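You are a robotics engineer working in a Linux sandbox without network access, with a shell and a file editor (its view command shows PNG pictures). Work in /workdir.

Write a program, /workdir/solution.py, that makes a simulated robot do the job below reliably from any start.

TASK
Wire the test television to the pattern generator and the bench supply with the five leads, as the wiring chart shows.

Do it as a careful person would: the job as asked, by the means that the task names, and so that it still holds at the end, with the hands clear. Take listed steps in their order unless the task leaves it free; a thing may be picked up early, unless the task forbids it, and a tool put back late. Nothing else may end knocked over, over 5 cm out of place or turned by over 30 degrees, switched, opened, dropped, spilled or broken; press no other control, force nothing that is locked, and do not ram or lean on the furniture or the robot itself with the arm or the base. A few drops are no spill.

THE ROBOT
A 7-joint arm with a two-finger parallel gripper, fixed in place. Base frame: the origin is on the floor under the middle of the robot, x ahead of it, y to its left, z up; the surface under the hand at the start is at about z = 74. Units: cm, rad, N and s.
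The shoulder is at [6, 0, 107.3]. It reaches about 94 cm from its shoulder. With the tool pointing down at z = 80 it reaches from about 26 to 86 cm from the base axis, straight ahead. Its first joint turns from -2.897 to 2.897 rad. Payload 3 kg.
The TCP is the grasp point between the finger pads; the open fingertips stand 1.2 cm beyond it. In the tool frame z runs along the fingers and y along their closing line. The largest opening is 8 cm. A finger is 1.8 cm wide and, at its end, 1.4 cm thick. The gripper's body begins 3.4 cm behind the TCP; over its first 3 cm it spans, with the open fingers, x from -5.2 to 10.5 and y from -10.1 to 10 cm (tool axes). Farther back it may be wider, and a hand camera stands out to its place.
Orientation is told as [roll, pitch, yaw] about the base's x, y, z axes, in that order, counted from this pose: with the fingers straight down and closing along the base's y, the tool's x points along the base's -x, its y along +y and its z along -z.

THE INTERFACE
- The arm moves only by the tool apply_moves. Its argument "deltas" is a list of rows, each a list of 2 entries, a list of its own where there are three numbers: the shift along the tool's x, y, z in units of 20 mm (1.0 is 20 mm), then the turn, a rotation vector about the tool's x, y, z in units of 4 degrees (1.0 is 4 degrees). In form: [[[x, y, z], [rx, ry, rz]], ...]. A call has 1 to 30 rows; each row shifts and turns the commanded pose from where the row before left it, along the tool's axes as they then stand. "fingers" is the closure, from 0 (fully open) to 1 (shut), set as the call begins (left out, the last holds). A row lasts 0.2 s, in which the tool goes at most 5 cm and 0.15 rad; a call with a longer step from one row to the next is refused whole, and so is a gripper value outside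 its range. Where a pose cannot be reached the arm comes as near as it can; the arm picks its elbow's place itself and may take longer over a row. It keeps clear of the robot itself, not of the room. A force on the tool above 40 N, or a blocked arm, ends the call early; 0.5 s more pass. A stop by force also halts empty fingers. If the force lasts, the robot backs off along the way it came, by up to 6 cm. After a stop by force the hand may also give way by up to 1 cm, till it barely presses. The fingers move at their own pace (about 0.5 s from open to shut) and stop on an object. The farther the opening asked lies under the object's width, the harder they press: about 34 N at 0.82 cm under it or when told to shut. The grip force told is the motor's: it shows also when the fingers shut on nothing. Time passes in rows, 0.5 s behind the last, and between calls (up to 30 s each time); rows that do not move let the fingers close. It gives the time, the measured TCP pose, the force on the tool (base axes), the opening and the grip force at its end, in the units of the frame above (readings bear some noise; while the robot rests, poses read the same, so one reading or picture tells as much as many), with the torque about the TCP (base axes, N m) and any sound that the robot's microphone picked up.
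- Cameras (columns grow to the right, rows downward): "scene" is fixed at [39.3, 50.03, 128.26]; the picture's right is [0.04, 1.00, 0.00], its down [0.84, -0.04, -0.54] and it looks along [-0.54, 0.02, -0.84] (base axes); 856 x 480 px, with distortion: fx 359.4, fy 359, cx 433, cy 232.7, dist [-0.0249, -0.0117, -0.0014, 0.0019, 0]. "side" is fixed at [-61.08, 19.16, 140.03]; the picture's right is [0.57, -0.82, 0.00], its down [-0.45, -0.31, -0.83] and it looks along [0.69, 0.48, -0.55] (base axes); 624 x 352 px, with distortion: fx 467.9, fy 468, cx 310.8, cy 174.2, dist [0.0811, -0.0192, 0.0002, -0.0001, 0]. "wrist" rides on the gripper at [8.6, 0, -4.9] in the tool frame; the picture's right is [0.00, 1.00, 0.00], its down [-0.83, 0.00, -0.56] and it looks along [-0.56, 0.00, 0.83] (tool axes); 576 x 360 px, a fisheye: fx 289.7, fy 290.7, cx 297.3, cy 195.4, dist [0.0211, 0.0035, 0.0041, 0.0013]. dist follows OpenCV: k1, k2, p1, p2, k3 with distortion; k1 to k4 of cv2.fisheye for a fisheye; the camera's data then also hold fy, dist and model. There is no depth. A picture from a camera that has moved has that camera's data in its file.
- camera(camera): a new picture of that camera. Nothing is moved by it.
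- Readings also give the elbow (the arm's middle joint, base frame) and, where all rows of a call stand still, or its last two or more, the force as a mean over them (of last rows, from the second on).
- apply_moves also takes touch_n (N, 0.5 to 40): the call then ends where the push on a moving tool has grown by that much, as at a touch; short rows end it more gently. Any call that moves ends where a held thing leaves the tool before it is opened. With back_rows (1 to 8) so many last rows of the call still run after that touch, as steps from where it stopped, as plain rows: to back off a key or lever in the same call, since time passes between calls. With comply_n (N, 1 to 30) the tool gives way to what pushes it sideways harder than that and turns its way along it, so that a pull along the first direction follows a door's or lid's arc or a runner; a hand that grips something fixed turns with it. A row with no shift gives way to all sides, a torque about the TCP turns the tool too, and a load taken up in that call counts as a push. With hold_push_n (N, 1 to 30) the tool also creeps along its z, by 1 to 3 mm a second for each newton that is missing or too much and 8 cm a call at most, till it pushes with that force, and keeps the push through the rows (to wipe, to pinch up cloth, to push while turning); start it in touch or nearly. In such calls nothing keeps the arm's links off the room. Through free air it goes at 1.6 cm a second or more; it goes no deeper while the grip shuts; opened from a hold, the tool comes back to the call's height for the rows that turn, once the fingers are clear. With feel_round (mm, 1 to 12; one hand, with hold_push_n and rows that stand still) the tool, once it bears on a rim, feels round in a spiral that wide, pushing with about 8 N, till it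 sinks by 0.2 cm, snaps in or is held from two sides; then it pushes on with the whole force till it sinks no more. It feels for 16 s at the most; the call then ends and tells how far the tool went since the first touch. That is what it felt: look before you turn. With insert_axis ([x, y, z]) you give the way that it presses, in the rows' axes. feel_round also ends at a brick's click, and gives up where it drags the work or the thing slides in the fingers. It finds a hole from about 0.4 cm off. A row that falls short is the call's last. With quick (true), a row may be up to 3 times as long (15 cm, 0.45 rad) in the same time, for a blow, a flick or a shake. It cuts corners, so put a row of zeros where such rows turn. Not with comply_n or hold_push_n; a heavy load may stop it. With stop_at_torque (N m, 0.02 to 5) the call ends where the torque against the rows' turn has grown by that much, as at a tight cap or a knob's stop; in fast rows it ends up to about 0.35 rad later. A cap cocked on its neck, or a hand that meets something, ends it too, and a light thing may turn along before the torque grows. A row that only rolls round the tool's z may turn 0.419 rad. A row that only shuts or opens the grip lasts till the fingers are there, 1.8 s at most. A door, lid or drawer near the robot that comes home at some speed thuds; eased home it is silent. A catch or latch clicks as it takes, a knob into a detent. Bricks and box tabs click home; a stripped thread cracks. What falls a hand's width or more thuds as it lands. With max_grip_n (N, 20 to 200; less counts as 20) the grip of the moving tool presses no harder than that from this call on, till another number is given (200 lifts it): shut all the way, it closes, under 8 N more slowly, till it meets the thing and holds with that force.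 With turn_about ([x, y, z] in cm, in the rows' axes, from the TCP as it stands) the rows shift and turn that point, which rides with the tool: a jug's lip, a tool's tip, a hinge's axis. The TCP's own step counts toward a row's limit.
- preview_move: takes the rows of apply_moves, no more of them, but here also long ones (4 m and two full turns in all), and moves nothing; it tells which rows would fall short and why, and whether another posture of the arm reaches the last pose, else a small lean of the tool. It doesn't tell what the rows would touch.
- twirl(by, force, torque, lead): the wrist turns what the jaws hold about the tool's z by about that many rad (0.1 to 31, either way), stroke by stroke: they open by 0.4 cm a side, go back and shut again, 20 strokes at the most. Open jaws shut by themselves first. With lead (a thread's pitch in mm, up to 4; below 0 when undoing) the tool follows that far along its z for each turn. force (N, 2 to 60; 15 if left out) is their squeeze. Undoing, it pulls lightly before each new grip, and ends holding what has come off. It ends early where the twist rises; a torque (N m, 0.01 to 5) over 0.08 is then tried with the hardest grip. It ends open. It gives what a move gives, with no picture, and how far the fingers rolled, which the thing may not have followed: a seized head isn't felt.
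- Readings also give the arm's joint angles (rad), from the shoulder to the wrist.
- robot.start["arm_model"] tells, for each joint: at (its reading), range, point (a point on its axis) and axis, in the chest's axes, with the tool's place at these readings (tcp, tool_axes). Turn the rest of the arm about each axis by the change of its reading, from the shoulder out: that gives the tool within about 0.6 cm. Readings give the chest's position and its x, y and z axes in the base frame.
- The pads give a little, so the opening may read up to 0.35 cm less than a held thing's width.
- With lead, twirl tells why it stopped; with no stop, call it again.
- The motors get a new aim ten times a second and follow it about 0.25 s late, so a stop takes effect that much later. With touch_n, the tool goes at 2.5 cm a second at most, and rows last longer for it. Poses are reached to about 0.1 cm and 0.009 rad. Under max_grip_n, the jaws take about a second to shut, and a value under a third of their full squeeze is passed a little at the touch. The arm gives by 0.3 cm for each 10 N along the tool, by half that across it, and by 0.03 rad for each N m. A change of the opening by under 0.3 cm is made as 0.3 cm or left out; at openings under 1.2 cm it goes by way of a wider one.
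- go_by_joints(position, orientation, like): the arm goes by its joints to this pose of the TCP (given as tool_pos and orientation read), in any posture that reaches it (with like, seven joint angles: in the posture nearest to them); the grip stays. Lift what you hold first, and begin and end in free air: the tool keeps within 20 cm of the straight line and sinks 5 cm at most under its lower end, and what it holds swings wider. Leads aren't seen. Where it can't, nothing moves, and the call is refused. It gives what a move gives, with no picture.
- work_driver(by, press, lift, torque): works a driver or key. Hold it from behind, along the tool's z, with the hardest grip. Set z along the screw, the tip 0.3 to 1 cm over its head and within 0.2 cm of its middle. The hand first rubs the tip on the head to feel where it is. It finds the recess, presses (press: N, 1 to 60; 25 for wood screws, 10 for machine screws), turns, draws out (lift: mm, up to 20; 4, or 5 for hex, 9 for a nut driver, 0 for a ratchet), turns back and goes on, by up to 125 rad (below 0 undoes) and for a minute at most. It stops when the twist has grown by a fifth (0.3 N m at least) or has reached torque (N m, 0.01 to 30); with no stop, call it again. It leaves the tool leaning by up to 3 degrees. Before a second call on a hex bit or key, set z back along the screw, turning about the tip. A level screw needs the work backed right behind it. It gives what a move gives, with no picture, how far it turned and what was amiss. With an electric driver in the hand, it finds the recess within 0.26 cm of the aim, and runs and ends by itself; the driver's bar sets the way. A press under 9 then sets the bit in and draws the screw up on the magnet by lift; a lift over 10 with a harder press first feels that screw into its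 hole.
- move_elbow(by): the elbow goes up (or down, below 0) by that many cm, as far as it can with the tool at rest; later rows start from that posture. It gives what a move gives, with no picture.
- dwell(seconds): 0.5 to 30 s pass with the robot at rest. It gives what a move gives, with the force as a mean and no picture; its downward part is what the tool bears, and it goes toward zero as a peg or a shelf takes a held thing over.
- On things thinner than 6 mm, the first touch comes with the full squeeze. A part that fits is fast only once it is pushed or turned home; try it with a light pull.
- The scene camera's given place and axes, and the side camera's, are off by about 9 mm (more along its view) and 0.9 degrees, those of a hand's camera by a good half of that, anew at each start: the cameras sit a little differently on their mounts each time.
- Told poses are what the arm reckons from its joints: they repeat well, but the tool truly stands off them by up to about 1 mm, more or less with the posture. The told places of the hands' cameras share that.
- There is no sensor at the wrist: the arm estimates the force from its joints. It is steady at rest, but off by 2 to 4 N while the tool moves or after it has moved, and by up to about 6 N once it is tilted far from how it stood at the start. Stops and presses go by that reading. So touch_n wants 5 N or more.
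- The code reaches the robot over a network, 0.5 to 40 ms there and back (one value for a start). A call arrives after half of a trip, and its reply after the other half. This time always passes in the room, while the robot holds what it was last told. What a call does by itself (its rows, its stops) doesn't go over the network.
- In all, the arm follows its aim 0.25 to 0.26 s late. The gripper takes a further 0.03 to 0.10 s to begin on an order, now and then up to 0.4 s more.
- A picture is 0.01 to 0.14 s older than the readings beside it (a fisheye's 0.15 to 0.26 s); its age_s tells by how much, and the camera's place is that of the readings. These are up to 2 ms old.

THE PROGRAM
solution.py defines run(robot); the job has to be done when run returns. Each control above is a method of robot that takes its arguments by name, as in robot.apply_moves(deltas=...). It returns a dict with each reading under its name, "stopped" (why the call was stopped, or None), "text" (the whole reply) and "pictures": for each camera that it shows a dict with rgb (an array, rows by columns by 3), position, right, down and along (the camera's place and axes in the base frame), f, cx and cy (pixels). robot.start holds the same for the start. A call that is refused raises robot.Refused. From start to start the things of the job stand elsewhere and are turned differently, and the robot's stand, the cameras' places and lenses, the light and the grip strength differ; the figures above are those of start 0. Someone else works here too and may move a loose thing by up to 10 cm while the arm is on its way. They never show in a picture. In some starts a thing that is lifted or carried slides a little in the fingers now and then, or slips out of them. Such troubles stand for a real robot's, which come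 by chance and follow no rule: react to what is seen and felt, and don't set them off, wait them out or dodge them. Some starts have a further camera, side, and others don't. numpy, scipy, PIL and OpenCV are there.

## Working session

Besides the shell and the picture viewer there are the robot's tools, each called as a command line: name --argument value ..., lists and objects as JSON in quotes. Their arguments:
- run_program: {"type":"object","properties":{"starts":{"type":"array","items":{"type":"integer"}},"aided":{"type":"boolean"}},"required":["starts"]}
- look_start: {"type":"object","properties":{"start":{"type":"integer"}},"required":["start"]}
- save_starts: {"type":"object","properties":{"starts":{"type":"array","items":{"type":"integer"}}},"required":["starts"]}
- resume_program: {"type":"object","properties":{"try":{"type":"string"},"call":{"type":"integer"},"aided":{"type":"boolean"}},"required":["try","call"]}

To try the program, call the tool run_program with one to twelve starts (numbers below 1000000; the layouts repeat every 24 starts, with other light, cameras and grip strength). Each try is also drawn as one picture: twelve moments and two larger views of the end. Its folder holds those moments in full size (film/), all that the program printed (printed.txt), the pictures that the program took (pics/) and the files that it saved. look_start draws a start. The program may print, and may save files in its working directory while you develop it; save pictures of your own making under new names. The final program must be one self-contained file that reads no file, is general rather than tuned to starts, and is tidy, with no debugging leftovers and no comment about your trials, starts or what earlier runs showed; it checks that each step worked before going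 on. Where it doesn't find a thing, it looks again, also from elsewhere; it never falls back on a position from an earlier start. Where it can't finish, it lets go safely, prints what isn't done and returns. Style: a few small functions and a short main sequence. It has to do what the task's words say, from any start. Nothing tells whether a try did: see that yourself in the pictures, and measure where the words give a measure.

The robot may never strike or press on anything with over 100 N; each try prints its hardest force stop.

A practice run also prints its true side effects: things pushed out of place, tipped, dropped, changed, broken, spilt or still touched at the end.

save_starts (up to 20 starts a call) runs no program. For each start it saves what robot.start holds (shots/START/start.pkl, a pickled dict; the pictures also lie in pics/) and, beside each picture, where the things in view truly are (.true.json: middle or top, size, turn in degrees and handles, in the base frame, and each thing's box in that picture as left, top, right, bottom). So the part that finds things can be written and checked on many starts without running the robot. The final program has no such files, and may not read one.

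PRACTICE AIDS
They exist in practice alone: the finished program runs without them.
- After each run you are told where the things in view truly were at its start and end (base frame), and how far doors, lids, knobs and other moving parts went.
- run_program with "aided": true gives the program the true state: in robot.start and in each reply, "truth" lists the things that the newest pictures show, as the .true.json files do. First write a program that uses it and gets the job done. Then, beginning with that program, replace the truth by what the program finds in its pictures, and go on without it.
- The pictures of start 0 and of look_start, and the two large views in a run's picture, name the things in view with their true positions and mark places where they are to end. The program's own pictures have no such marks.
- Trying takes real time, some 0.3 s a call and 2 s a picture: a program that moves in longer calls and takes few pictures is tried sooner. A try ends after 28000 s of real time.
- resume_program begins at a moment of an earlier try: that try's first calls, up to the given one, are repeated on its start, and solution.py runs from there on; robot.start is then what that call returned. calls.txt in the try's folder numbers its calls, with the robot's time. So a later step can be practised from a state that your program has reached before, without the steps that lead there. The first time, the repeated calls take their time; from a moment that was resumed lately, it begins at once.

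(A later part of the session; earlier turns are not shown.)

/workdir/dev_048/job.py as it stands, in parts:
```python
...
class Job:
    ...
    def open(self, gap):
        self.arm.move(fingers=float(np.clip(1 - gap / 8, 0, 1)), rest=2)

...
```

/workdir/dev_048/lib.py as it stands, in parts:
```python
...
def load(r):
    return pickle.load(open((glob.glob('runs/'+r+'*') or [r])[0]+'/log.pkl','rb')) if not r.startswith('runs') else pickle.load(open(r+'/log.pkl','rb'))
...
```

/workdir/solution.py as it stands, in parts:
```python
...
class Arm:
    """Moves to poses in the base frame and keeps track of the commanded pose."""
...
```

View /workdir/runs/050_start166/film.png

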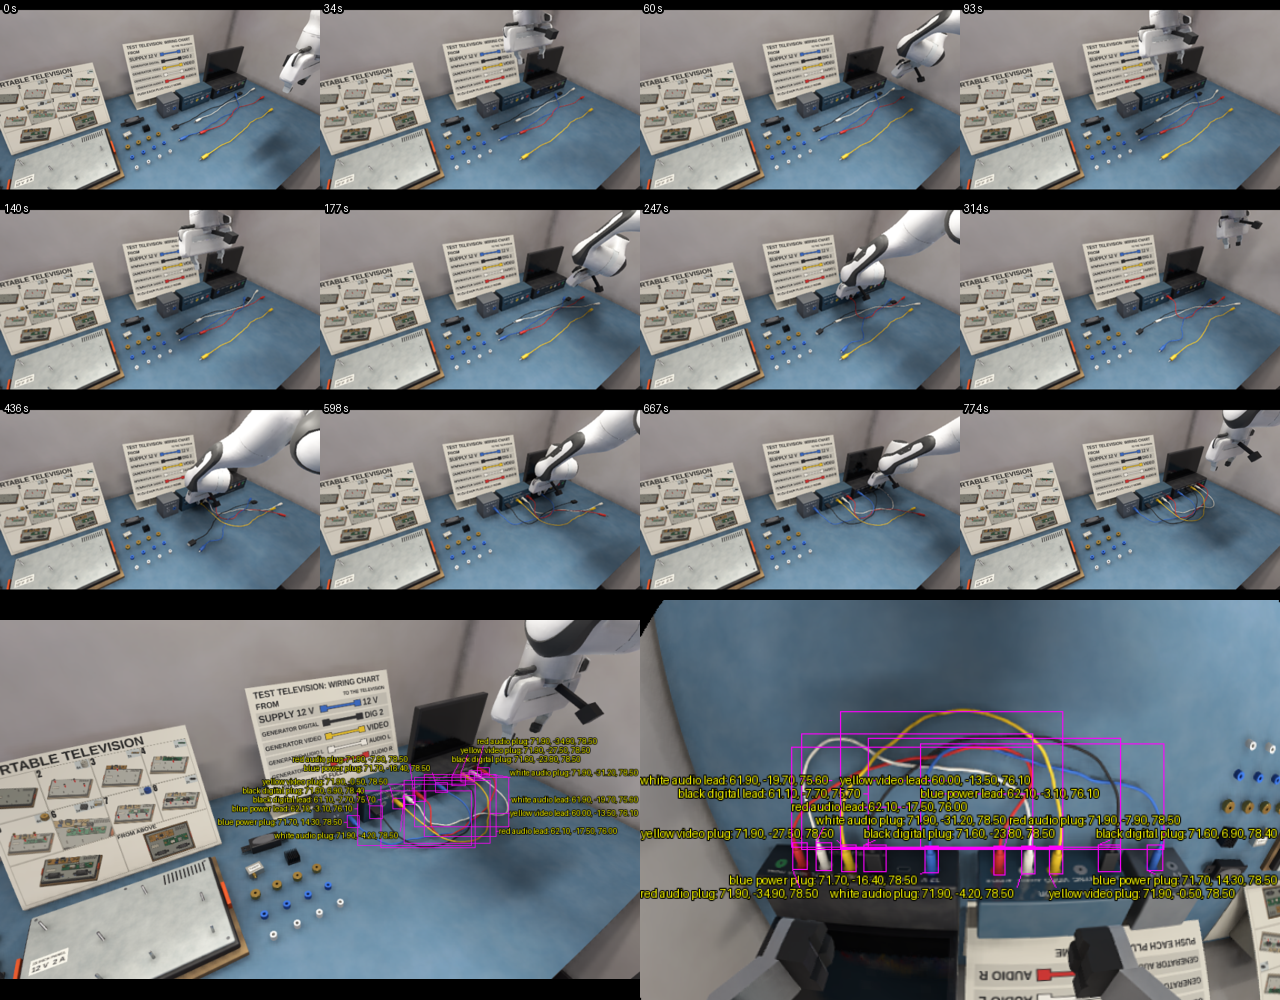

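run_program --starts '[168,169,170,171,172,173,174,175,176,177,178,179]'

```text
start 168: the program ran to its end; ended at 536 s after 324 calls; force stops 0; side effects: none; picture: runs/051_start168/film.png
truly, at the start (base frame, cm): blue power lead middle [5.8, 61.7, 74.3]; blue power plug middle [-19.6, 63.2, 74.6], turned 87.0 degrees; blue power plug middle [31.3, 60.5, 74.6], turned -93.0 degrees; black digital lead middle [6.8, 68.3, 74.3]; black digital plug middle [-18.6, 67.3, 74.6], turned 92.0 degrees; black digital plug middle [32.3, 69.3, 74.6], turned -88.0 degrees; yellow video lead middle [12.4, 51.9, 74.3]; yellow video plug middle [-13.3, 51.8, 74.6], turned 89.0 degrees; yellow video plug middle [38.0, 51.9, 74.6], turned -90.0 degrees; white audio lead middle [17.4, 65.4, 74.3]; white audio plug middle [-8.3, 66.0, 74.6], turned 89.0 degrees; white audio plug middle [43.1, 65.0, 74.6], turned -91.0 degrees; red audio lead middle [12.8, 51.4, 74.4]; red audio plug middle [-12.4, 56.8, 74.6], turned 83.0 degrees; red audio plug middle [37.8, 45.4, 74.6], turned -103.0 degrees
truly, at the end (base frame, cm): blue power lead middle [1.4, 61.0, 76.4]; blue power plug middle [-14.3, 71.7, 78.5], turned 0.0 degrees; blue power plug middle [16.4, 71.7, 78.5], turned 0.0 degrees; black digital lead middle [8.7, 61.7, 75.8]; black digital plug middle [-6.9, 71.6, 78.5], turned 0.0 degrees; black digital plug middle [23.8, 71.6, 78.5], turned 0.0 degrees; yellow video lead middle [12.3, 60.5, 75.9]; yellow video plug middle [0.5, 71.9, 78.5], turned 0.0 degrees; yellow video plug middle [27.5, 71.9, 78.5], turned 0.0 degrees; white audio lead middle [17.0, 60.8, 75.7]; white audio plug middle [4.2, 71.9, 78.5], turned 0.0 degrees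; white audio plug middle [31.2, 71.9, 78.5], turned 0.0 degrees; red audio lead middle [20.8, 60.6, 76.0]; red audio plug middle [7.9, 71.9, 78.5], turned 0.0 degrees; red audio plug middle [34.9, 71.9, 78.5], turned 0.0 degrees

start 169: the program ran to its end; ended at 568 s after 338 calls; force stops 0; side effects: none; picture: runs/051_start169/film.png
truly, at the start (base frame, cm): blue power lead middle [51.6, 37.3, 74.3]; blue power plug middle [32.6, 54.2, 74.6], turned 48.0 degrees; blue power plug middle [70.7, 20.5, 74.6], turned -132.0 degrees; black digital lead middle [66.6, 37.2, 74.3]; black digital plug middle [50.1, 56.3, 74.6], turned 41.0 degrees; black digital plug middle [82.7, 17.7, 74.6], turned -140.0 degrees; yellow video lead middle [44.4, 25.7, 74.3]; yellow video plug middle [31.9, 46.4, 74.6], turned 38.0 degrees; yellow video plug middle [62.3, 8.7, 74.6], turned -135.0 degrees; white audio lead middle [69.9, 34.4, 74.3]; white audio plug middle [49.9, 50.1, 74.6], turned 46.0 degrees; white audio plug middle [89.6, 18.3, 74.6], turned -128.0 degrees; red audio lead middle [47.5, 30.5, 74.4]; red audio plug middle [26.6, 45.0, 74.6], turned 49.0 degrees; red audio plug middle [68.1, 15.7, 74.6], turned -125.0 degrees; white spacer middle [25.9, 58.5, 74.6], turned 135.0 degrees
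truly, at the end (base frame, cm): blue power lead middle [51.2, 42.2, 76.1]; blue power plug middle [47.6, 60.8, 78.6], turned -45.0 degrees; blue power plug middle [69.3, 39.1, 78.5], turned -45.0 degrees; black digital lead middle [56.5, 36.6, 76.1]; black digital plug middle [52.9, 55.5, 78.6], turned -45.0 degrees; black digital plug middle [74.6, 33.8, 78.5], turned -45.0 degrees; yellow video lead middle [59.1, 32.7, 76.2]; yellow video plug middle [58.3, 50.5, 78.5], turned -45.0 degrees; yellow video plug middle [77.3, 31.4, 78.5], turned -45.0 degrees; white audio lead middle [63.2, 29.3, 76.2]; white audio plug middle [60.9, 47.9, 78.5], turned 135.0 degrees; white audio plug middle [80.0, 28.8, 78.5], turned 135.0 degrees; red audio lead middle [64.3, 27.8, 76.3]; red audio plug middle [63.5, 45.3, 78.5], turned -45.0 degrees; red audio plug middle [82.6, 26.2, 78.5], turned -45.0 degrees

start 170: the program ran to its end; ended at 640 s after 381 calls; force stops 0; side effects: none; picture: runs/051_start170/film.png
truly, at the start (base frame, cm): blue power lead middle [51.9, 39.8, 74.3]; blue power plug middle [33.2, 57.1, 74.6], turned 47.0 degrees; blue power plug middle [70.7, 22.6, 74.6], turned -133.0 degrees; black digital lead middle [60.6, 41.9, 74.3]; black digital plug middle [42.6, 59.8, 74.6], turned 45.0 degrees; black digital plug middle [78.7, 24.0, 74.6], turned -135.0 degrees; yellow video lead middle [42.3, 38.2, 74.4]; yellow video plug middle [22.5, 54.1, 74.6], turned 58.0 degrees; yellow video plug middle [58.7, 18.7, 74.6], turned -138.0 degrees; white audio lead middle [64.7, 33.2, 74.3]; white audio plug middle [47.1, 52.0, 74.6], turned 43.0 degrees; white audio plug middle [82.4, 14.6, 74.6], turned -137.0 degrees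; red audio lead middle [47.4, 31.0, 74.3]; red audio plug middle [40.6, 53.7, 74.6], turned -12.0 degrees; red audio plug middle [63.7, 11.7, 74.6], turned -137.0 degrees
truly, at the end (base frame, cm): blue power lead middle [51.3, 42.2, 75.9]; blue power plug middle [47.6, 60.8, 78.5], turned -45.0 degrees; blue power plug middle [69.4, 39.1, 78.5], turned -45.0 degrees; black digital lead middle [57.3, 36.4, 76.0]; black digital plug middle [52.9, 55.5, 78.5], turned -45.0 degrees; black digital plug middle [74.6, 33.8, 78.5], turned -45.0 degrees; yellow video lead middle [58.7, 33.6, 76.0]; yellow video plug middle [58.3, 50.5, 78.5], turned -45.0 degrees; yellow video plug middle [77.4, 31.4, 78.5], turned -45.0 degrees; white audio lead middle [61.8, 31.5, 75.8]; white audio plug middle [60.9, 47.9, 78.5], turned -45.0 degrees; white audio plug middle [80.0, 28.8, 78.5], turned -45.0 degrees; red audio lead middle [64.4, 27.6, 76.0]; red audio plug middle [63.5, 45.3, 78.5], turned -45.0 degrees; red audio plug middle [82.6, 26.2, 78.5], turned -45.0 degrees

start 171: the program ran to its end; ended at 568 s after 337 calls; force stops 0; side effects: none; picture: runs/051_start171/film.png
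truly, at the start (base frame, cm): blue power lead middle [52.2, 38.7, 74.3]; blue power plug middle [33.1, 55.0, 74.6], turned 43.0 degrees; blue power plug middle [71.2, 22.1, 74.6], turned -137.0 degrees; black digital lead middle [65.2, 39.8, 74.3]; black digital plug middle [47.1, 57.6, 74.6], turned 45.0 degrees; black digital plug middle [83.3, 21.9, 74.6], turned -135.0 degrees; yellow video lead middle [40.0, 34.5, 74.3]; yellow video plug middle [22.8, 53.6, 74.6], turned 42.0 degrees; yellow video plug middle [57.1, 15.3, 74.6], turned -138.0 degrees; white audio lead middle [62.8, 34.4, 74.3]; white audio plug middle [44.7, 52.6, 74.6], turned 45.0 degrees; white audio plug middle [81.1, 16.3, 74.6], turned -135.0 degrees; red audio lead middle [51.8, 39.8, 74.4]; red audio plug middle [36.0, 60.0, 74.6], turned 45.0 degrees; red audio plug middle [66.4, 18.8, 74.6], turned -140.0 degrees
truly, at the end (base frame, cm): blue power lead middle [51.4, 42.2, 75.9]; blue power plug middle [47.6, 60.8, 78.5], turned -45.0 degrees; blue power plug middle [69.4, 39.1, 78.5], turned -45.0 degrees; black digital lead middle [56.6, 37.1, 76.0]; black digital plug middle [52.8, 55.5, 78.5], turned -45.0 degrees; black digital plug middle [74.6, 33.8, 78.5], turned -45.0 degrees; yellow video lead middle [59.0, 33.0, 76.0]; yellow video plug middle [58.3, 50.5, 78.5], turned -45.0 degrees; yellow video plug middle [77.4, 31.4, 78.5], turned -45.0 degrees; white audio lead middle [62.2, 31.0, 75.9]; white audio plug middle [60.9, 47.9, 78.5], turned -45.0 degrees; white audio plug middle [80.0, 28.8, 78.5], turned -45.0 degrees; red audio lead middle [63.5, 30.5, 75.9]; red audio plug middle [63.5, 45.3, 78.5], turned -45.0 degrees; red audio plug middle [82.6, 26.2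, 78.5], turned -45.0 degrees

start 172: the program ran to its end; ended at 810 s after 445 calls; force stops 2, the hardest at 86 N; side effects: none; picture: runs/051_start172/film.png
truly, at the start (base frame, cm): blue power lead middle [11.2, 60.4, 74.3]; blue power plug middle [-14.3, 60.4, 74.7], turned 90.0 degrees; blue power plug middle [36.7, 60.8, 74.7], turned -90.0 degrees; black digital lead middle [6.7, 65.5, 74.3]; black digital plug middle [-18.1, 66.6, 74.6], turned 98.0 degrees; black digital plug middle [30.3, 69.2, 74.6], turned -61.0 degrees; yellow video lead middle [4.0, 51.0, 74.3]; yellow video plug middle [-20.9, 55.7, 74.6], turned 88.0 degrees; yellow video plug middle [29.3, 46.6, 74.6], turned -101.0 degrees; white audio lead middle [18.7, 60.2, 74.6]; white audio plug middle [-5.0, 63.9, 74.7], turned -126.0 degrees; white audio plug middle [43.3, 64.8, 74.6], turned 97.0 degrees; red audio lead middle [5.9, 54.4, 74.4]; red audio plug middle [-19.4, 51.1, 74.6], turned 94.0 degrees; red audio plug middle [31.2, 56.7, 74.6], turned -84.0 degrees; white spacer middle [-28.1, 54.7, 74.6], turned 180.0 degrees
truly, at the end (base frame, cm): blue power lead middle [1.9, 61.1, 75.9]; blue power plug middle [-14.4, 71.7, 78.5], turned -1.0 degrees; blue power plug middle [16.4, 71.7, 78.6], turned -1.0 degrees; black digital lead middle [8.6, 60.9, 75.8]; black digital plug middle [-6.9, 71.6, 78.5], turned 1.0 degrees; black digital plug middle [23.8, 71.6, 78.5], turned 0.0 degrees; yellow video lead middle [12.1, 61.2, 76.3]; yellow video plug middle [0.5, 71.9, 78.5], turned 0.0 degrees; yellow video plug middle [27.5, 71.9, 78.5], turned 0.0 degrees; white audio lead middle [18.6, 60.5, 76.8]; white audio plug middle [4.2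, 71.9, 78.5], turned -180.0 degrees; white audio plug middle [31.2, 71.9, 78.5], turned 0.0 degrees; red audio lead middle [20.0, 60.4, 75.9]; red audio plug middle [7.9, 71.9, 78.5], turned 0.0 degrees; red audio plug middle [34.9, 71.9, 78.5], turned 0.0 degrees

start 173: the program ran to its end; ended at 637 s after 381 calls; force stops 1, the hardest at 40 N; side effects: none; picture: runs/051_start173/film.png
truly, at the start (base frame, cm): blue power lead middle [60.5, -16.3, 74.3]; blue power plug middle [60.4, 9.2, 74.6], turned 0.0 degrees; blue power plug middle [60.8, -41.7, 74.6], turned -180.0 degrees; black digital lead middle [68.3, -14.4, 74.3]; black digital plug middle [69.1, 11.1, 74.6], turned -1.0 degrees; black digital plug middle [66.0, -39.7, 74.7], turned 169.0 degrees; yellow video lead middle [50.1, -7.3, 74.3]; yellow video plug middle [49.5, 18.4, 74.6], turned 1.0 degrees; yellow video plug middle [50.8, -33.0, 74.6], turned -179.0 degrees; white audio lead middle [66.0, -24.2, 74.3]; white audio plug middle [63.8, 1.2, 74.6], turned -1.0 degrees; white audio plug middle [71.9, -49.2, 74.6], turned -169.0 degrees; red audio lead middle [55.6, -15.3, 74.3]; red audio plug middle [57.1, 10.4, 74.6], turned -3.0 degrees; red audio plug middle [54.3, -41.0, 74.6], turned 177.0 degrees; white spacer middle [54.7, 23.1, 74.6], turned 90.0 degrees
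truly, at the end (base frame, cm): blue power lead middle [61.3, -6.6, 76.0]; blue power plug middle [71.7, 9.3, 78.5], turned -90.0 degrees; blue power plug middle [71.7, -21.4, 78.5], turned -90.0 degrees; black digital lead middle [61.2, -15.1, 76.0]; black digital plug middle [71.6, 1.9, 78.6], turned -88.0 degrees; black digital plug middle [71.6, -28.8, 78.5], turned -90.0 degrees; yellow video lead middle [60.2, -18.9, 75.9]; yellow video plug middle [71.9, -5.5, 78.5], turned -90.0 degrees; yellow video plug middle [71.9, -32.5, 78.5], turned -90.0 degrees; white audio lead middle [60.7, -22.4, 75.8]; white audio plug middle [71.9, -9.2, 78.5], turned -90.0 degrees; white audio plug middle [71.9, -36.2, 78.5], turned -90.0 degrees; red audio lead middle [60.0, -25.9, 76.2]; red audio plug middle [71.9, -12.9, 78.5], turned -90.0 degrees; red audio plug middle [71.9, -39.9, 78.5], turned -90.0 degrees

start 174: the program ran to its end; ended at 563 s after 353 calls; force stops 0; side effects: none; picture: runs/051_start174/film.png
truly, at the start (base frame, cm): blue power lead middle [52.3, 36.5, 74.3]; blue power plug middle [34.7, 54.9, 74.6], turned 44.0 degrees; blue power plug middle [70.1, 18.3, 74.6], turned -136.0 degrees; black digital lead middle [60.3, 40.7, 74.3]; black digital plug middle [41.1, 57.2, 74.6], turned 46.0 degrees; black digital plug middle [79.0, 23.5, 74.6], turned -137.0 degrees; yellow video lead middle [41.4, 32.3, 74.3]; yellow video plug middle [23.0, 50.2, 74.6], turned 46.0 degrees; yellow video plug middle [59.9, 14.4, 74.6], turned -134.0 degrees; white audio lead middle [64.5, 34.0, 74.3]; white audio plug middle [49.3, 53.6, 74.7], turned 19.0 degrees; white audio plug middle [82.4, 15.8, 74.6], turned -140.0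 degrees; red audio lead middle [53.0, 26.8, 74.3]; red audio plug middle [32.6, 42.4, 74.6], turned 53.0 degrees; red audio plug middle [73.6, 11.4, 74.6], turned -127.0 degrees; white spacer middle [25.9, 58.5, 74.6], turned 135.0 degrees
truly, at the end (base frame, cm): blue power lead middle [52.9, 40.9, 76.6]; blue power plug middle [47.6, 60.8, 78.5], turned -44.0 degrees; blue power plug middle [69.4, 39.1, 78.5], turned -45.0 degrees; black digital lead middle [55.9, 37.0, 76.2]; black digital plug middle [52.9, 55.5, 78.5], turned -45.0 degrees; black digital plug middle [74.5, 33.8, 78.5], turned -46.0 degrees; yellow video lead middle [58.4, 35.1, 76.2]; yellow video plug middle [58.3, 50.5, 78.5], turned -45.0 degrees; yellow video plug middle [77.4, 31.4, 78.5], turned -45.0 degrees; white audio lead middle [61.6, 30.8, 76.1]; white audio plug middle [60.9, 47.9, 78.5], turned -45.0 degrees; white audio plug middle [80.0, 28.8, 78.5], turned -45.0 degrees; red audio lead middle [64.0, 28.9, 76.0]; red audio plug middle [63.5, 45.3, 78.5], turned -45.0 degrees; red audio plug middle [82.6, 26.2, 78.5], turned -45.0 degrees

start 175: the program ran to its end; ended at 766 s after 454 calls; force stops 0; side effects: none; picture: runs/051_start175/film.png
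truly, at the start (base frame, cm): blue power lead middle [57.4, -7.6, 74.3]; blue power plug middle [57.1, 17.9, 74.6], turned 1.0 degrees; blue power plug middle [57.8, -33.0, 74.6], turned -179.0 degrees; black digital lead middle [68.8, -17.7, 74.3]; black digital plug middle [69.9, 7.7, 74.6], turned -3.0 degrees; black digital plug middle [67.7, -43.2, 74.6], turned 177.0 degrees; yellow video lead middle [50.0, -13.7, 74.3]; yellow video plug middle [51.8, 11.9, 74.6], turned -4.0 degrees; yellow video plug middle [48.2, -39.3, 74.6], turned 176.0 degrees; white audio lead middle [64.2, -18.2, 74.3]; white audio plug middle [64.3, 7.5, 74.6], turned 0.0 degrees; white audio plug middle [64.3, -43.9, 74.6], turned 180.0 degrees; red audio lead middle [56.3, -19.9, 74.5]; red audio plug middle [44.1, 1.3, 74.7], turned 57.0 degrees; red audio plug middle [59.9, -44.9, 74.6], turned -176.0 degrees; white spacer middle [54.7, 23.1, 74.6], turned 90.0 degrees
truly, at the end (base frame, cm): blue power lead middle [61.3, -7.1, 75.8]; blue power plug middle [71.7, 9.3, 78.5], turned -90.0 degrees; blue power plug middle [71.6, -21.5, 78.4], turned -88.0 degrees; black digital lead middle [62.8, -15.9, 75.9]; black digital plug middle [71.6, 1.9, 78.5], turned -90.0 degrees; black digital plug middle [71.6, -28.8, 78.5], turned -90.0 degrees; yellow video lead middle [60.3, -18.5, 75.8]; yellow video plug middle [71.9, -5.5, 78.5], turned -90.0 degrees; yellow video plug middle [71.9, -32.5, 78.5], turned -90.0 degrees; white audio lead middle [61.7, -22.2, 75.8]; white audio plug middle [71.9, -9.2, 78.5], turned -90.0 degrees; white audio plug middle [71.9, -36.2, 78.5], turned -89.0 degrees; red audio lead middle [61.9, -23.5, 76.3]; red audio plug middle [71.9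, -12.9, 78.5], turned -90.0 degrees; red audio plug middle [71.9, -39.9, 78.5], turned -90.0 degrees

start 176: the program ran to its end; ended at 537 s after 310 calls; force stops 0; side effects: none; picture: runs/051_start176/film.png
truly, at the start (base frame, cm): blue power lead middle [59.5, -0.5, 74.3]; blue power plug middle [61.1, 24.9, 74.6], turned -3.0 degrees; blue power plug middle [58.1, -25.9, 74.6], turned 177.0 degrees; black digital lead middle [65.6, -7.2, 74.3]; black digital plug middle [64.1, 17.9, 74.6], turned -6.0 degrees; black digital plug middle [67.6, -32.4, 74.6], turned -175.0 degrees; yellow video lead middle [50.4, 5.5, 74.3]; yellow video plug middle [51.2, 31.1, 74.6], turned -2.0 degrees; yellow video plug middle [49.7, -20.2, 74.7], turned 178.0 degrees; white audio lead middle [65.8, 3.0, 74.4]; white audio plug middle [68.2, 28.0, 74.6], turned 5.0 degrees; white audio plug middle [64.7, -21.3, 74.6], turned -160.0 degrees; red audio lead middle [50.9, -4.3, 74.3]; red audio plug middle [55.0, 21.1, 74.6], turned -9.0 degrees; red audio plug middle [47.2, -29.7, 74.6], turned 172.0 degrees; white spacer middle [54.7, 33.1, 74.6], turned 90.0 degrees
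truly, at the end (base frame, cm): blue power lead middle [60.9, 3.8, 76.5]; blue power plug middle [71.7, 19.4, 78.5], turned -90.0 degrees; blue power plug middle [71.6, -11.4, 78.5], turned -90.0 degrees; black digital lead middle [60.9, -4.1, 75.9]; black digital plug middle [71.6, 11.9, 78.5], turned -90.0 degrees; black digital plug middle [71.6, -18.8, 78.5], turned -91.0 degrees; yellow video lead middle [60.9, -6.5, 76.3]; yellow video plug middle [71.9, 4.5, 78.5], turned -90.0 degrees; yellow video plug middle [71.9, -22.5, 78.5], turned -90.0 degrees; white audio lead middle [61.4, -9.8, 76.2]; white audio plug middle [71.9, 0.8, 78.5], turned 90.0 degrees; white audio plug middle [71.9, -26.2, 78.5], turned 91.0 degrees; red audio lead middle [62.7, -17.9, 76.7]; red audio plug middle [71.9, -2.9, 78.5], turned -90.0 degrees; red audio plug middle [71.9, -29.9, 78.5], turned -90.0 degrees

start 177: the program ran to its end; ended at 663 s after 411 calls; force stops 0; side effects: none; picture: runs/051_start177/film.png
truly, at the start (base frame, cm): blue power lead middle [59.9, -17.9, 74.3]; blue power plug middle [60.5, 7.5, 74.6], turned -1.0 degrees; blue power plug middle [59.6, -43.4, 74.6], turned 179.0 degrees; black digital lead middle [67.0, -15.3, 74.3]; black digital plug middle [64.9, 10.1, 74.6], turned 4.0 degrees; black digital plug middle [68.8, -40.7, 74.6], turned -176.0 degrees; yellow video lead middle [49.1, -7.7, 74.3]; yellow video plug middle [51.8, 17.9, 74.6], turned -6.0 degrees; yellow video plug middle [46.4, -33.2, 74.6], turned 174.0 degrees; white audio lead middle [65.6, -25.7, 74.3]; white audio plug middle [63.9, -0.1, 74.6], turned 5.0 degrees; white audio plug middle [67.9, -51.3, 74.6], turned -176.0 degrees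; red audio lead middle [53.6, -15.6, 74.3]; red audio plug middle [53.8, 10.1, 74.6], turned 0.0 degrees; red audio plug middle [53.7, -41.3, 74.6], turned 180.0 degrees
truly, at the end (base frame, cm): blue power lead middle [61.1, -7.0, 76.1]; blue power plug middle [71.7, 9.3, 78.5], turned -88.0 degrees; blue power plug middle [71.7, -21.4, 78.5], turned -90.0 degrees; black digital lead middle [61.6, -14.5, 75.8]; black digital plug middle [71.6, 1.9, 78.5], turned -90.0 degrees; black digital plug middle [71.6, -28.8, 78.5], turned -89.0 degrees; yellow video lead middle [60.3, -19.8, 76.1]; yellow video plug middle [71.9, -5.5, 78.5], turned -90.0 degrees; yellow video plug middle [71.9, -32.5, 78.5], turned -90.0 degrees; white audio lead middle [60.9, -21.4, 76.1]; white audio plug middle [71.9, -9.2, 78.5], turned 90.0 degrees; white audio plug middle [71.9, -36.2, 78.5], turned 91.0 degrees; red audio lead middle [60.4, -25.1, 76.3]; red audio plug middle [71.9, -12.9, 78.5], turned -90.0 degrees; red audio plug middle [71.9, -39.9, 78.5], turned -90.0 degrees

start 178: the program ran to its end; ended at 699 s after 381 calls; force stops 0; side effects: none; picture: runs/051_start178/film.png
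truly, at the start (base frame, cm): blue power lead middle [54.9, 40.2, 74.3]; blue power plug middle [37.3, 58.6, 74.6], turned 44.0 degrees; blue power plug middle [72.7, 22.0, 74.6], turned -136.0 degrees; black digital lead middle [60.5, 45.7, 74.3]; black digital plug middle [42.7, 63.8, 74.6], turned 45.0 degrees; black digital plug middle [78.5, 27.6, 74.6], turned -135.0 degrees; yellow video lead middle [47.5, 35.4, 74.3]; yellow video plug middle [30.1, 54.3, 74.6], turned 42.0 degrees; yellow video plug middle [65.0, 16.5, 74.6], turned -137.0 degrees; white audio lead middle [67.5, 33.0, 74.3]; white audio plug middle [48.6, 50.4, 74.6], turned 48.0 degrees; white audio plug middle [86.7, 15.9, 74.6], turned -132.0 degrees; red audio lead middle [56.1, 31.5, 74.3]; red audio plug middle [41.5, 51.9, 74.6], turned 21.0 degrees; red audio plug middle [74.8, 14.1, 74.6], turned -131.0 degrees; white spacer middle [25.9, 58.5, 74.6], turned 135.0 degrees
truly, at the end (base frame, cm): blue power lead middle [52.4, 41.6, 76.3]; blue power plug middle [47.6, 60.8, 78.5], turned -45.0 degrees; blue power plug middle [69.4, 39.1, 78.5], turned -45.0 degrees; black digital lead middle [56.6, 36.4, 76.2]; black digital plug middle [52.9, 55.5, 78.5], turned -43.0 degrees; black digital plug middle [74.5, 33.8, 78.5], turned -45.0 degrees; yellow video lead middle [59.6, 33.5, 76.4]; yellow video plug middle [58.3, 50.5, 78.5], turned -45.0 degrees; yellow video plug middle [77.4, 31.4, 78.5], turned -45.0 degrees; white audio lead middle [62.5, 31.1, 76.1]; white audio plug middle [60.9, 47.9, 78.5], turned 135.0 degrees; white audio plug middle [80.0, 28.8, 78.5], turned 136.0 degrees; red audio lead middle [62.9, 30.4, 76.6]; red audio plug middle [63.5, 45.3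, 78.5], turned -45.0 degrees; red audio plug middle [82.5, 26.2, 78.5], turned -46.0 degrees

start 179: the program ran to its end; ended at 696 s after 386 calls; force stops 0; side effects: none; picture: runs/051_start179/film.png
truly, at the start (base frame, cm): blue power lead middle [44.7, 45.0, 74.3]; blue power plug middle [27.0, 63.4, 74.6], turned 44.0 degrees; blue power plug middle [62.5, 26.9, 74.6], turned -136.0 degrees; black digital lead middle [52.2, 52.0, 74.3]; black digital plug middle [34.3, 70.1, 74.6], turned 45.0 degrees; black digital plug middle [70.1, 34.0, 74.6], turned -135.0 degrees; yellow video lead middle [35.5, 40.2, 74.3]; yellow video plug middle [19.7, 59.2, 74.6], turned 27.0 degrees; yellow video plug middle [54.0, 23.3, 74.6], turned -144.0 degrees; white audio lead middle [64.1, 44.0, 74.3]; white audio plug middle [45.0, 61.3, 74.6], turned 48.0 degrees; white audio plug middle [82.8, 26.4, 74.6], turned -135.0 degrees; red audio lead middle [40.7, 33.2, 74.4]; red audio plug middle [28.1, 55.4, 74.6], turned 27.0 degrees; red audio plug middle [57.1, 13.7, 74.6], turned -144.0 degrees; white spacer middle [18.8, 65.6, 74.6], turned 135.0 degrees
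truly, at the end (base frame, cm): blue power lead middle [43.9, 49.3, 76.1]; blue power plug middle [40.5, 67.9, 78.5], turned -45.0 degrees; blue power plug middle [62.2, 46.1, 78.5], turned -46.0 degrees; black digital lead middle [49.8, 43.5, 76.2]; black digital plug middle [45.8, 62.6, 78.5], turned -45.0 degrees; black digital plug middle [67.5, 40.9, 78.5], turned -44.0 degrees; yellow video lead middle [52.1, 40.0, 75.9]; yellow video plug middle [51.2, 57.6, 78.5], turned -45.0 degrees; yellow video plug middle [70.3, 38.5, 78.5], turned -45.0 degrees; white audio lead middle [56.6, 38.2, 76.1]; white audio plug middle [53.7, 54.9, 78.5], turned 134.0 degrees; white audio plug middle [72.9, 35.8, 78.5], turned 135.0 degrees; red audio lead middle [57.5, 34.6, 76.1]; red audio plug middle [56.4, 52.3, 78.5], turned -45.0 degrees; red audio plug middle [75.5, 33.2, 78.5], turned -45.0 degrees
```

```bash
cd /workdir; ls runs/051_start172 runs/051_start172/film; cat runs/051_start172/printed.txt; awk '{print $NF}' runs/051_start172/calls.txt | sort | uniq -c; grep -v "apply_moves$\|camera$" runs/051_start172/calls.txt | head -20; ls runs/051_start172/pics | wc -l; ls runs/051_start172/pics | head -6; cat dev/mkres.sh; cat dev/_res.py | head -30
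```

```text
runs/051_start172:
calls.txt
film
film.png
pics
printed.txt
solution.py

runs/051_start172/film:
00_0s.png
01_27s.png
02_63s.png
03_90s.png
04_139s.png
05_177s.png
06_254s.png
07_315s.png
08_444s.png
09_564s.png
10_744s.png
11_810s.png
    365 apply_moves
     72 camera
      4 go_by_joints
      3 move_elbow
1 1.9 s go_by_joints
2 4.8 s go_by_joints
3 7.5 s go_by_joints
4 9.7 s go_by_joints
13 21.5 s move_elbow
117 199.7 s move_elbow
290 499.3 s move_elbow
150
000_scene.json
000_scene.png
000_side.json
000_side.png
000_wrist.json
000_wrist.png
# usage: mkres.sh RUN IDX  -> builds a solution.py that goes on from log entry IDX and prints the call number
cat > /workdir/dev/_res.py <<F

def main(robot):
    e=pickle.load(open('/workdir/runs/$1/log.pkl','rb'))[$2]
    arm=Arm(robot); arm.mount=e['mount']; arm.balance=e['balance']; job=Job(arm,Bench(*e['bench'])); TRACK.append(job); job.empty=e['empty']
    job.wire(); job.finish(); print('steps',len(job.tried))
F
sh /workdir/dev/build.sh dev/_res.py; grep camera /workdir/runs/$1/calls.txt | sed -n "$(($2+1))p"

def main(robot):
    e=pickle.load(open('/workdir/runs/036_start133/log.pkl','rb'))[56]
    arm=Arm(robot); arm.mount=e['mount']; arm.balance=e['balance']; job=Job(arm,Bench(*e['bench'])); TRACK.append(job); job.empty=e['empty']
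    job.wire(); job.finish(); print('steps',len(job.tried))
```

View /workdir/runs/051_start172/film.png

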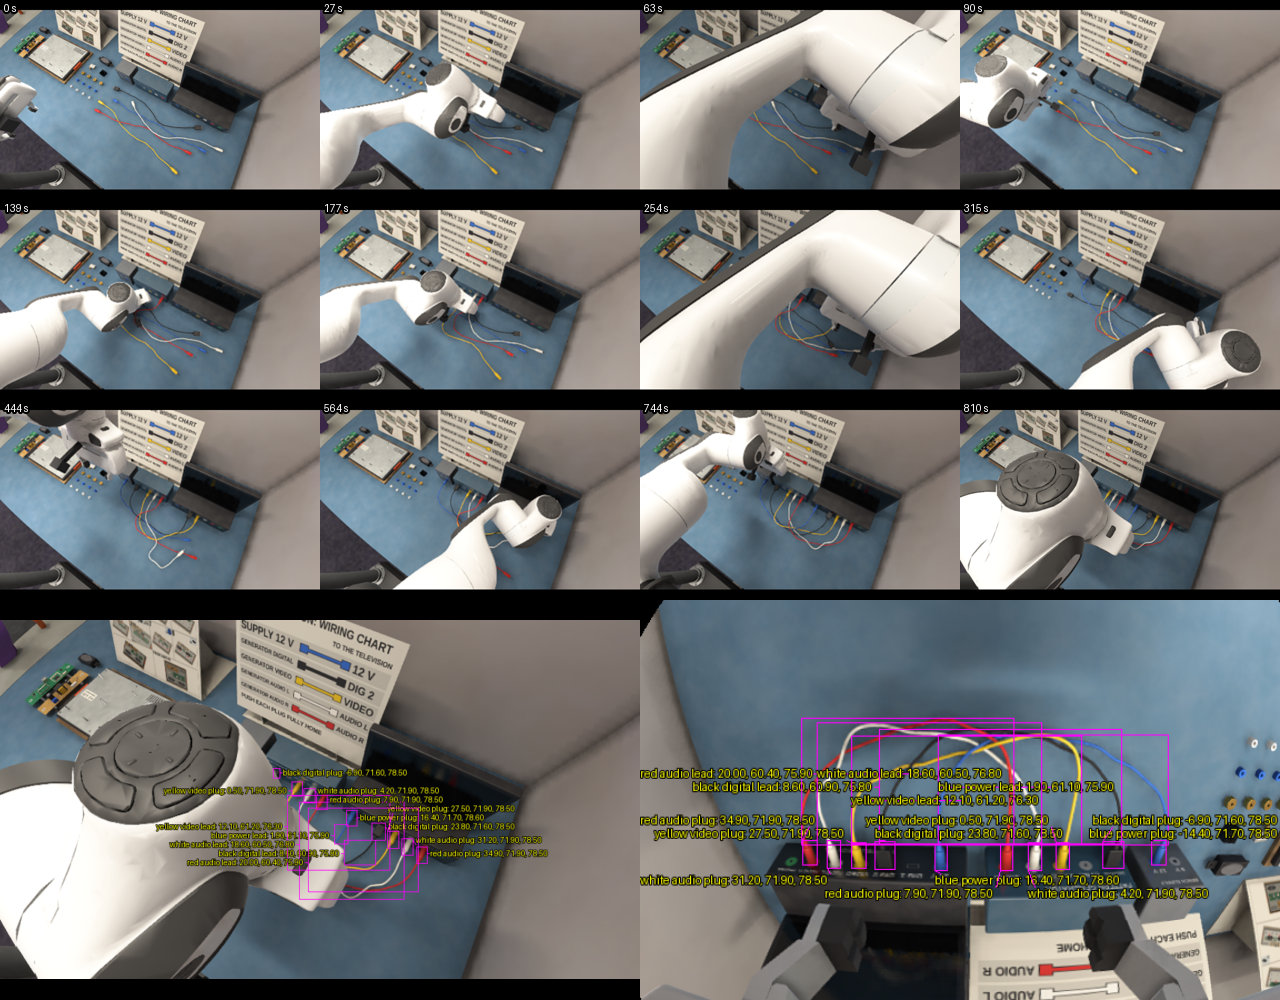

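```bash
cd /workdir && cat > dev/stops.py <<'E'


import traceback
_read = Arm.read
_calls = [0]
def _logged(self, reply):
    before = getattr(self, "pose", None)
    _read(self, reply)
    s = reply["stopped"] or ""
    if s and "touch" not in s and "grown" not in s:
        print(reply["clock"], [f"{f.name}:{f.lineno}" for f in traceback.extract_stack()[-6:-1]], "from", np.round(before, 2).tolist(), "to", np.round(self.pose, 2).tolist(), "F", reply["force"], "gap", self.gap, reply["joint angles"], s[:200])
Arm.read = _logged
E
cat v/final_050.py dev/stops.py > solution.py; grep -h "row" runs/049_start144/notes.txt | cut -c1-150 | awk '{$1=$1};1' | sed 's/.*gap [0-9.]* //' | sed 's/[0-9]\+/N/g' | sort | uniq -c; grep -n "4[0-9] N" runs/049_start144/notes.txt runs/049_start1056/notes.txt | cut -c1-200
```

```text
      1 row N: F changed by as much as was ask
      5 row N: F changed by as much as was aske
      3 row N: it sank and bears again, or is held from two sides;
     10 row N: it sank and bears again, or is held from two sides; heard: snap
runs/049_start1056/notes.txt:131:  more (-0.1+2.3j) 5.26 F [ 1 -6  3] gap 1.18 row 11: F passed its limit at 41 N (the
```

```bash
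cd /workdir && sed -i 's/if s and "touch" not in s and "grown" not in s:/if s and "changed by" not in s and "sank" not in s:/' dev/stops.py && cat v/final_050.py dev/stops.py > solution.py; cat runs/0[34]*/notes.txt | grep -o "row [0-9]*: .*" | sed 's/[0-9]\+/N/g' | cut -c1-48 | sort | uniq -c | sort -rn | head
```

```text
    582 row N: it sank and bears again, or is held from 
    174 row N: the arm would meet the robot's body; shor
     99 row N: F changed by as much as was aske
     24 row N: F changed by as much as was ask
     14 row N: F changed by as much as was ask heard: sn
      3 row N: F passed its limit at N N (the 
      3 row N: F passed its limit at N N (the
```

run_program --starts '[172]'

```text
start 172: the program ran to its end; ended at 641 s after 370 calls; force stops 1, the hardest at 41 N; side effects: none; picture: runs/052_start172/film.png
truly, at the start (base frame, cm): blue power lead middle [11.2, 60.4, 74.3]; blue power plug middle [-14.3, 60.4, 74.7], turned 90.0 degrees; blue power plug middle [36.7, 60.8, 74.7], turned -90.0 degrees; black digital lead middle [6.7, 65.5, 74.3]; black digital plug middle [-18.1, 66.6, 74.6], turned 98.0 degrees; black digital plug middle [30.3, 69.2, 74.6], turned -61.0 degrees; yellow video lead middle [4.0, 51.0, 74.3]; yellow video plug middle [-20.9, 55.7, 74.6], turned 88.0 degrees; yellow video plug middle [29.3, 46.6, 74.6], turned -101.0 degrees; white audio lead middle [18.7, 60.2, 74.6]; white audio plug middle [-5.0, 63.9, 74.7], turned -126.0 degrees; white audio plug middle [43.3, 64.8, 74.6], turned 97.0 degrees; red audio lead middle [5.9, 54.4, 74.4]; red audio plug middle [-19.4, 51.1, 74.6], turned 94.0 degrees; red audio plug middle [31.2, 56.7, 74.6], turned -84.0 degrees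; white spacer middle [-28.1, 54.7, 74.6], turned 180.0 degrees
truly, at the end (base frame, cm): blue power lead middle [1.5, 61.0, 76.0]; blue power plug middle [-14.3, 71.7, 78.5], turned 0.0 degrees; blue power plug middle [16.4, 71.7, 78.5], turned 0.0 degrees; black digital lead middle [8.7, 60.9, 76.0]; black digital plug middle [-6.9, 71.6, 78.5], turned 0.0 degrees; black digital plug middle [23.8, 71.6, 78.5], turned 0.0 degrees; yellow video lead middle [13.0, 60.5, 76.1]; yellow video plug middle [0.5, 71.9, 78.5], turned 0.0 degrees; yellow video plug middle [27.5, 71.9, 78.5], turned 0.0 degrees; white audio lead middle [16.6, 60.0, 76.3]; white audio plug middle [4.2, 71.9, 78.5], turned 180.0 degrees; white audio plug middle [31.2, 71.9, 78.5], turned 180.0 degrees; red audio lead middle [20.2, 60.3, 76.3]; red audio plug middle [7.9, 71.9, 78.5], turned 0.0 degrees; red audio plug middle [34.9, 71.9, 78.5], turned 0.0 degrees
286.2 ['do_next_step:1113', 'plug_in:1058', 'push_home:1017', 'shift:160', 'move:150'] from [-6.84, 70.77, 79.47, 0.02, -0.18, 1.58] to [-6.86, 71.21, 79.44, 0.03, -0.16, 1.57] F [0.9, -3.9, 4.2] gap 2.01 [2.084, 0.897, -0.384, 1.567, 0.499, 0.607, -0.113] stopped in row 12: the force on the tool passed its limit at 41 N (the readings are from after the stop); the commanded pose is now the measured one
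```

```bash
cd /workdir && ls runs/051_start172/pics | sed -n 7,12p; cat runs/051_start172/pics/$(ls runs/051_start172/pics | grep json | sed -n 5p) | head -c 600; echo; python - <<'E'
import glob,json,numpy as np
calls=[l.split() for l in open('runs/051_start172/calls.txt')]
cams=[c for c in calls if c[3]=='camera']
js=sorted(glob.glob('runs/051_start172/pics/*wrist.json'))[1:]
print(len(cams),len(js))
prev=0
for c,f in zip(cams,js):
    j=json.load(open(f)); n=int(c[0])
    ts=[float(calls[k][1]) for k in range(max(prev-1,0),n)]
    p=np.array(j['position'])
    if n>30: print(' '.join('%.1f'%d for d in np.diff(ts)[:-1]),'| cam',n,c[1],np.round(p).astype(int).tolist())
    prev=n
E
```

```text
008_wrist.json
008_wrist.png
012_wrist.json
012_wrist.png
014_wrist.json
014_wrist.png
{"position": [-13.18, 56.94, 89.01], "right": [-1.0, 0.0047, 0.0024], "down": [0.0045, 0.5138, 0.8579], "along": [0.0028, 0.8579, -0.5138], "f": 289.7, "cx": 297.3, "cy": 195.4, "fy": 290.7, "dist": [0.0211, 0.0035, 0.0041, 0.0013], "model": "fisheye", "age_s": 0.19}
72 72
3.3 | cam 31 42.2 [-8, 55, 116]
4.5 1.3 1.6 1.1 1.1 1.3 1.9 0.8 1.3 2.3 | cam 42 59.4 [-8, 55, 116]
3.4 | cam 44 62.8 [30, 54, 116]
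4.4 1.4 1.5 1.1 1.5 2.9 0.7 1.4 2.1 | cam 54 79.8 [30, 54, 116]
3.3 | cam 56 83.1 [-8, 55, 116]
6.4 1.3 | cam 59 90.9 [-10, 52, 86]
1.1 1.9 1.8 0.9 1.1 3.7 0.9 1.4 2.4 8.4 3.1 1.4 0.9 0.9 2.5 | cam 75 123.3 [-8, 54, 116]
3.4 | cam 77 126.7 [30, 54, 116]
5.2 1.3 | cam 80 133.2 [3, 58, 86]
1.2 1.9 1.8 0.9 0.9 2.3 1.0 1.3 1.4 3.8 1.3 0.9 0.9 2.5 | cam 95 155.4 [-8, 55, 116]
3.3 | cam 97 158.7 [30, 54, 116]
6.7 1.3 | cam 100 166.8 [-11, 55, 86]
1.1 1.9 1.8 0.9 1.1 3.3 0.9 1.4 2.2 8.5 1.3 0.9 0.9 2.3 | cam 115 195.4 [-8, 55, 116]
3.3 1.0 1.2 | cam 119 200.9 [30, 54, 116]
4.1 1.3 1.5 1.1 1.2 1.6 2.7 0.7 1.3 2.2 | cam 130 218.6 [26, 51, 116]
3.3 | cam 132 221.9 [-12, 52, 116]
6.3 1.3 | cam 135 229.5 [23, 49, 86]
1.2 1.9 1.7 0.9 1.1 4.2 0.9 1.3 1.9 3.8 1.3 0.9 1.0 2.3 | cam 150 253.9 [30, 54, 116]
3.3 | cam 152 257.2 [-8, 55, 116]
4.0 1.3 1.5 1.2 1.1 1.3 2.1 0.7 1.4 2.3 | cam 163 274.1 [-12, 52, 116]
3.3 | cam 165 277.4 [26, 51, 116]
5.3 1.3 | cam 168 284.1 [-5, 60, 86]
1.1 1.9 1.7 1.0 0.9 3.5 0.9 1.3 1.2 4.0 1.1 1.1 0.9 2.3 | cam 183 307.0 [-8, 55, 116]
3.4 | cam 185 310.4 [30, 54, 116]
4.3 1.3 | cam 188 316.0 [35, 58, 86]
1.3 2.0 1.7 0.9 1.1 1.9 1.4 1.7 1.3 1.5 4.1 | cam 200 335.0 [30, 54, 116]
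3.3 | cam 202 338.3 [-8, 55, 116]
5.6 1.3 | cam 205 345.2 [-9, 62, 86]
1.2 1.9 1.7 1.2 3.7 0.9 1.3 1.3 3.9 1.1 0.9 0.9 2.4 | cam 219 367.6 [-8, 55, 116]
3.3 | cam 221 370.9 [30, 54, 116]
6.2 1.3 | cam 224 378.4 [23, 65, 86]
1.2 1.9 1.7 1.1 4.3 0.9 1.3 2.0 5.0 1.5 1.0 0.9 2.3 | cam 238 403.5 [30, 54, 116]
3.4 | cam 240 406.9 [-8, 55, 116]
5.7 1.3 | cam 243 413.9 [20, 58, 86]
1.2 1.9 1.9 0.8 1.1 3.7 0.7 4.6 1.3 1.7 1.3 1.5 5.0 | cam 257 440.6 [30, 54, 116]
3.3 | cam 259 443.9 [-8, 55, 116]
5.7 1.3 | cam 262 450.9 [25, 54, 86]
1.2 1.9 1.7 0.9 1.2 1.3 1.3 1.7 1.3 1.6 4.1 | cam 274 469.1 [30, 54, 116]
3.3 | cam 276 472.4 [-8, 55, 116]
5.2 1.3 1.1 2.0 1.5 0.9 1.1 2.4 1.3 1.7 1.1 1.5 4.7 1.1 1.1 | cam 292 500.4 [30, 54, 116]
3.4 | cam 294 503.8 [-8, 55, 116]
5.0 1.3 | cam 297 510.1 [21, 42, 86]
1.2 1.9 1.7 0.9 0.9 2.2 0.9 1.3 0.9 1.6 10.1 1.1 1.1 11.3 1.1 1.0 9.3 2.9 2.0 0.9 0.9 2.4 | cam 320 567.7 [30, 54, 116]
3.3 | cam 322 571.0 [-8, 55, 116]
4.8 1.4 | cam 325 577.2 [24, 41, 87]
1.1 1.9 1.9 1.0 1.1 2.1 1.3 1.7 1.4 1.5 2.7 | cam 337 594.9 [26, 51, 116]
3.3 | cam 339 598.2 [-12, 52, 116]
5.6 1.3 | cam 342 605.1 [25, 49, 86]
1.1 2.0 1.7 0.9 1.1 3.7 0.9 1.4 1.7 4.8 1.3 0.9 1.0 2.3 | cam 357 629.9 [30, 54, 116]
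3.3 | cam 359 633.2 [-8, 55, 116]
6.8 1.3 | cam 362 641.3 [14, 53, 86]
1.2 1.7 1.7 1.5 1.5 1.0 0.9 4.9 0.9 1.1 2.0 1.9 2.9 1.1 1.4 1.1 2.5 | cam 380 670.6 [26, 51, 116]
3.3 | cam 382 674.0 [-12, 52, 116]
4.3 1.3 | cam 385 679.6 [18, 57, 86]
1.2 1.7 1.5 1.8 1.5 0.9 0.9 0.9 1.0 1.1 1.4 11.7 2.8 1.3 1.2 17.1 2.9 2.2 0.9 0.9 1.3 | cam 407 735.8 [20, 66, 94]
2.0 | cam 409 737.8 [4, 66, 94]
2.7 | cam 411 740.5 [31, 66, 94]
3.7 | cam 413 744.2 [-11, 66, 94]
0.9 1.2 1.3 1.9 1.7 1.1 16.9 3.0 1.8 0.9 1.0 3.1 1.3 2.0 1.7 1.1 7.4 2.3 1.5 1.1 1.3 1.1 | cam 436 799.9 [20, 65, 94]
1.6 | cam 438 801.5 [31, 65, 94]
2.7 | cam 440 804.2 [4, 65, 94]
1.8 | cam 442 806.0 [-11, 65, 94]
```

```bash
cd /workdir && cat > solution.py <<'E'
def run(robot):
    s = robot.start
    print({k: s.get(k) for k in ("clock", "tool_pos", "orientation", "force", "finger_gap", "joint angles", "stopped")})
E
sed -n 243,251p runs/051_start172/calls.txt
```

```text
243 413.9 s camera
244 415.1 s apply_moves
245 417.0 s apply_moves
246 418.9 s apply_moves
247 419.7 s apply_moves
248 420.8 s apply_moves
249 424.5 s apply_moves
250 425.2 s apply_moves
251 429.8 s apply_moves
```

resume_program --try "051_start172" --call 249

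```text
start 172: the program ran to its end; ended at 462 s after 0 calls; force stops 5, the hardest at 53 N; side effects: none; picture: runs/053_start172/film.png
truly, at the start (base frame, cm): blue power lead middle [11.2, 60.4, 74.3]; blue power plug middle [-14.3, 60.4, 74.7], turned 90.0 degrees; blue power plug middle [36.7, 60.8, 74.7], turned -90.0 degrees; black digital lead middle [6.7, 65.5, 74.3]; black digital plug middle [-18.1, 66.6, 74.6], turned 98.0 degrees; black digital plug middle [30.3, 69.2, 74.6], turned -61.0 degrees; yellow video lead middle [4.0, 51.0, 74.3]; yellow video plug middle [-20.9, 55.7, 74.6], turned 88.0 degrees; yellow video plug middle [29.3, 46.6, 74.6], turned -101.0 degrees; white audio lead middle [18.7, 60.2, 74.6]; white audio plug middle [-5.0, 63.9, 74.7], turned -126.0 degrees; white audio plug middle [43.3, 64.8, 74.6], turned 97.0 degrees; red audio lead middle [5.9, 54.4, 74.4]; red audio plug middle [-19.4, 51.1, 74.6], turned 94.0 degrees; red audio plug middle [31.2, 56.7, 74.6], turned -84.0 degrees; white spacer middle [-28.1, 54.7, 74.6], turned 180.0 degrees
truly, at the end (base frame, cm): blue power lead middle [11.2, 60.4, 74.3]; blue power plug middle [-14.3, 60.4, 74.7], turned 90.0 degrees; blue power plug middle [36.7, 60.8, 74.7], turned -90.0 degrees; black digital lead middle [6.4, 64.3, 74.3]; black digital plug middle [-18.7, 64.8, 74.6], turned 95.0 degrees; black digital plug middle [30.9, 66.4, 74.6], turned -66.0 degrees; yellow video lead middle [4.0, 50.9, 74.3]; yellow video plug middle [-21.1, 55.6, 74.6], turned 85.0 degrees; yellow video plug middle [29.3, 46.6, 74.7], turned -101.0 degrees; white audio lead middle [19.8, 60.4, 75.3]; white audio plug middle [4.2, 71.4, 78.5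], turned -180.0 degrees; white audio plug middle [43.5, 64.3, 74.7], turned 100.0 degrees; red audio lead middle [11.4, 57.2, 75.5]; red audio plug middle [7.9, 71.9, 78.5], turned 0.0 degrees; red audio plug middle [32.4, 56.5, 74.7], turned -92.0 degrees; wiring chart middle [-8.3, 93.5, 90.4], turned -1.0 degrees
{'clock': 462.2, 'tool_pos': [8.99, 80.52, 109.6], 'orientation': [-0.018, -0.672, 1.703], 'force': [2.1, -0.9, 1.7], 'finger_gap': 0.0, 'joint angles': [1.211, 0.555, 0.382, 1.518, -0.169, 0.44, -0.096], 'stopped': None}
```

```bash
cd /workdir && cp v/final_050.py solution.py && python - <<'E'
import glob,cv2,numpy as np
calls=[l.split() for l in open('runs/051_start172/calls.txt')]
cams=[int(c[0]) for c in calls if c[3]=='camera']
js=dict(zip(cams,sorted(glob.glob('runs/051_start172/pics/*wrist.png'))[1:]))
ims=[]
for n in (238,243,257,359,362,382):
    im=cv2.imread(js[n]); cv2.putText(im,str(n),(5,25),0,0.8,(0,255,255),2); ims.append(im)
cv2.imwrite('v/m.png',np.vstack([np.hstack(ims[:3]),np.hstack(ims[3:])]))
E
```

```text
(no output)
```

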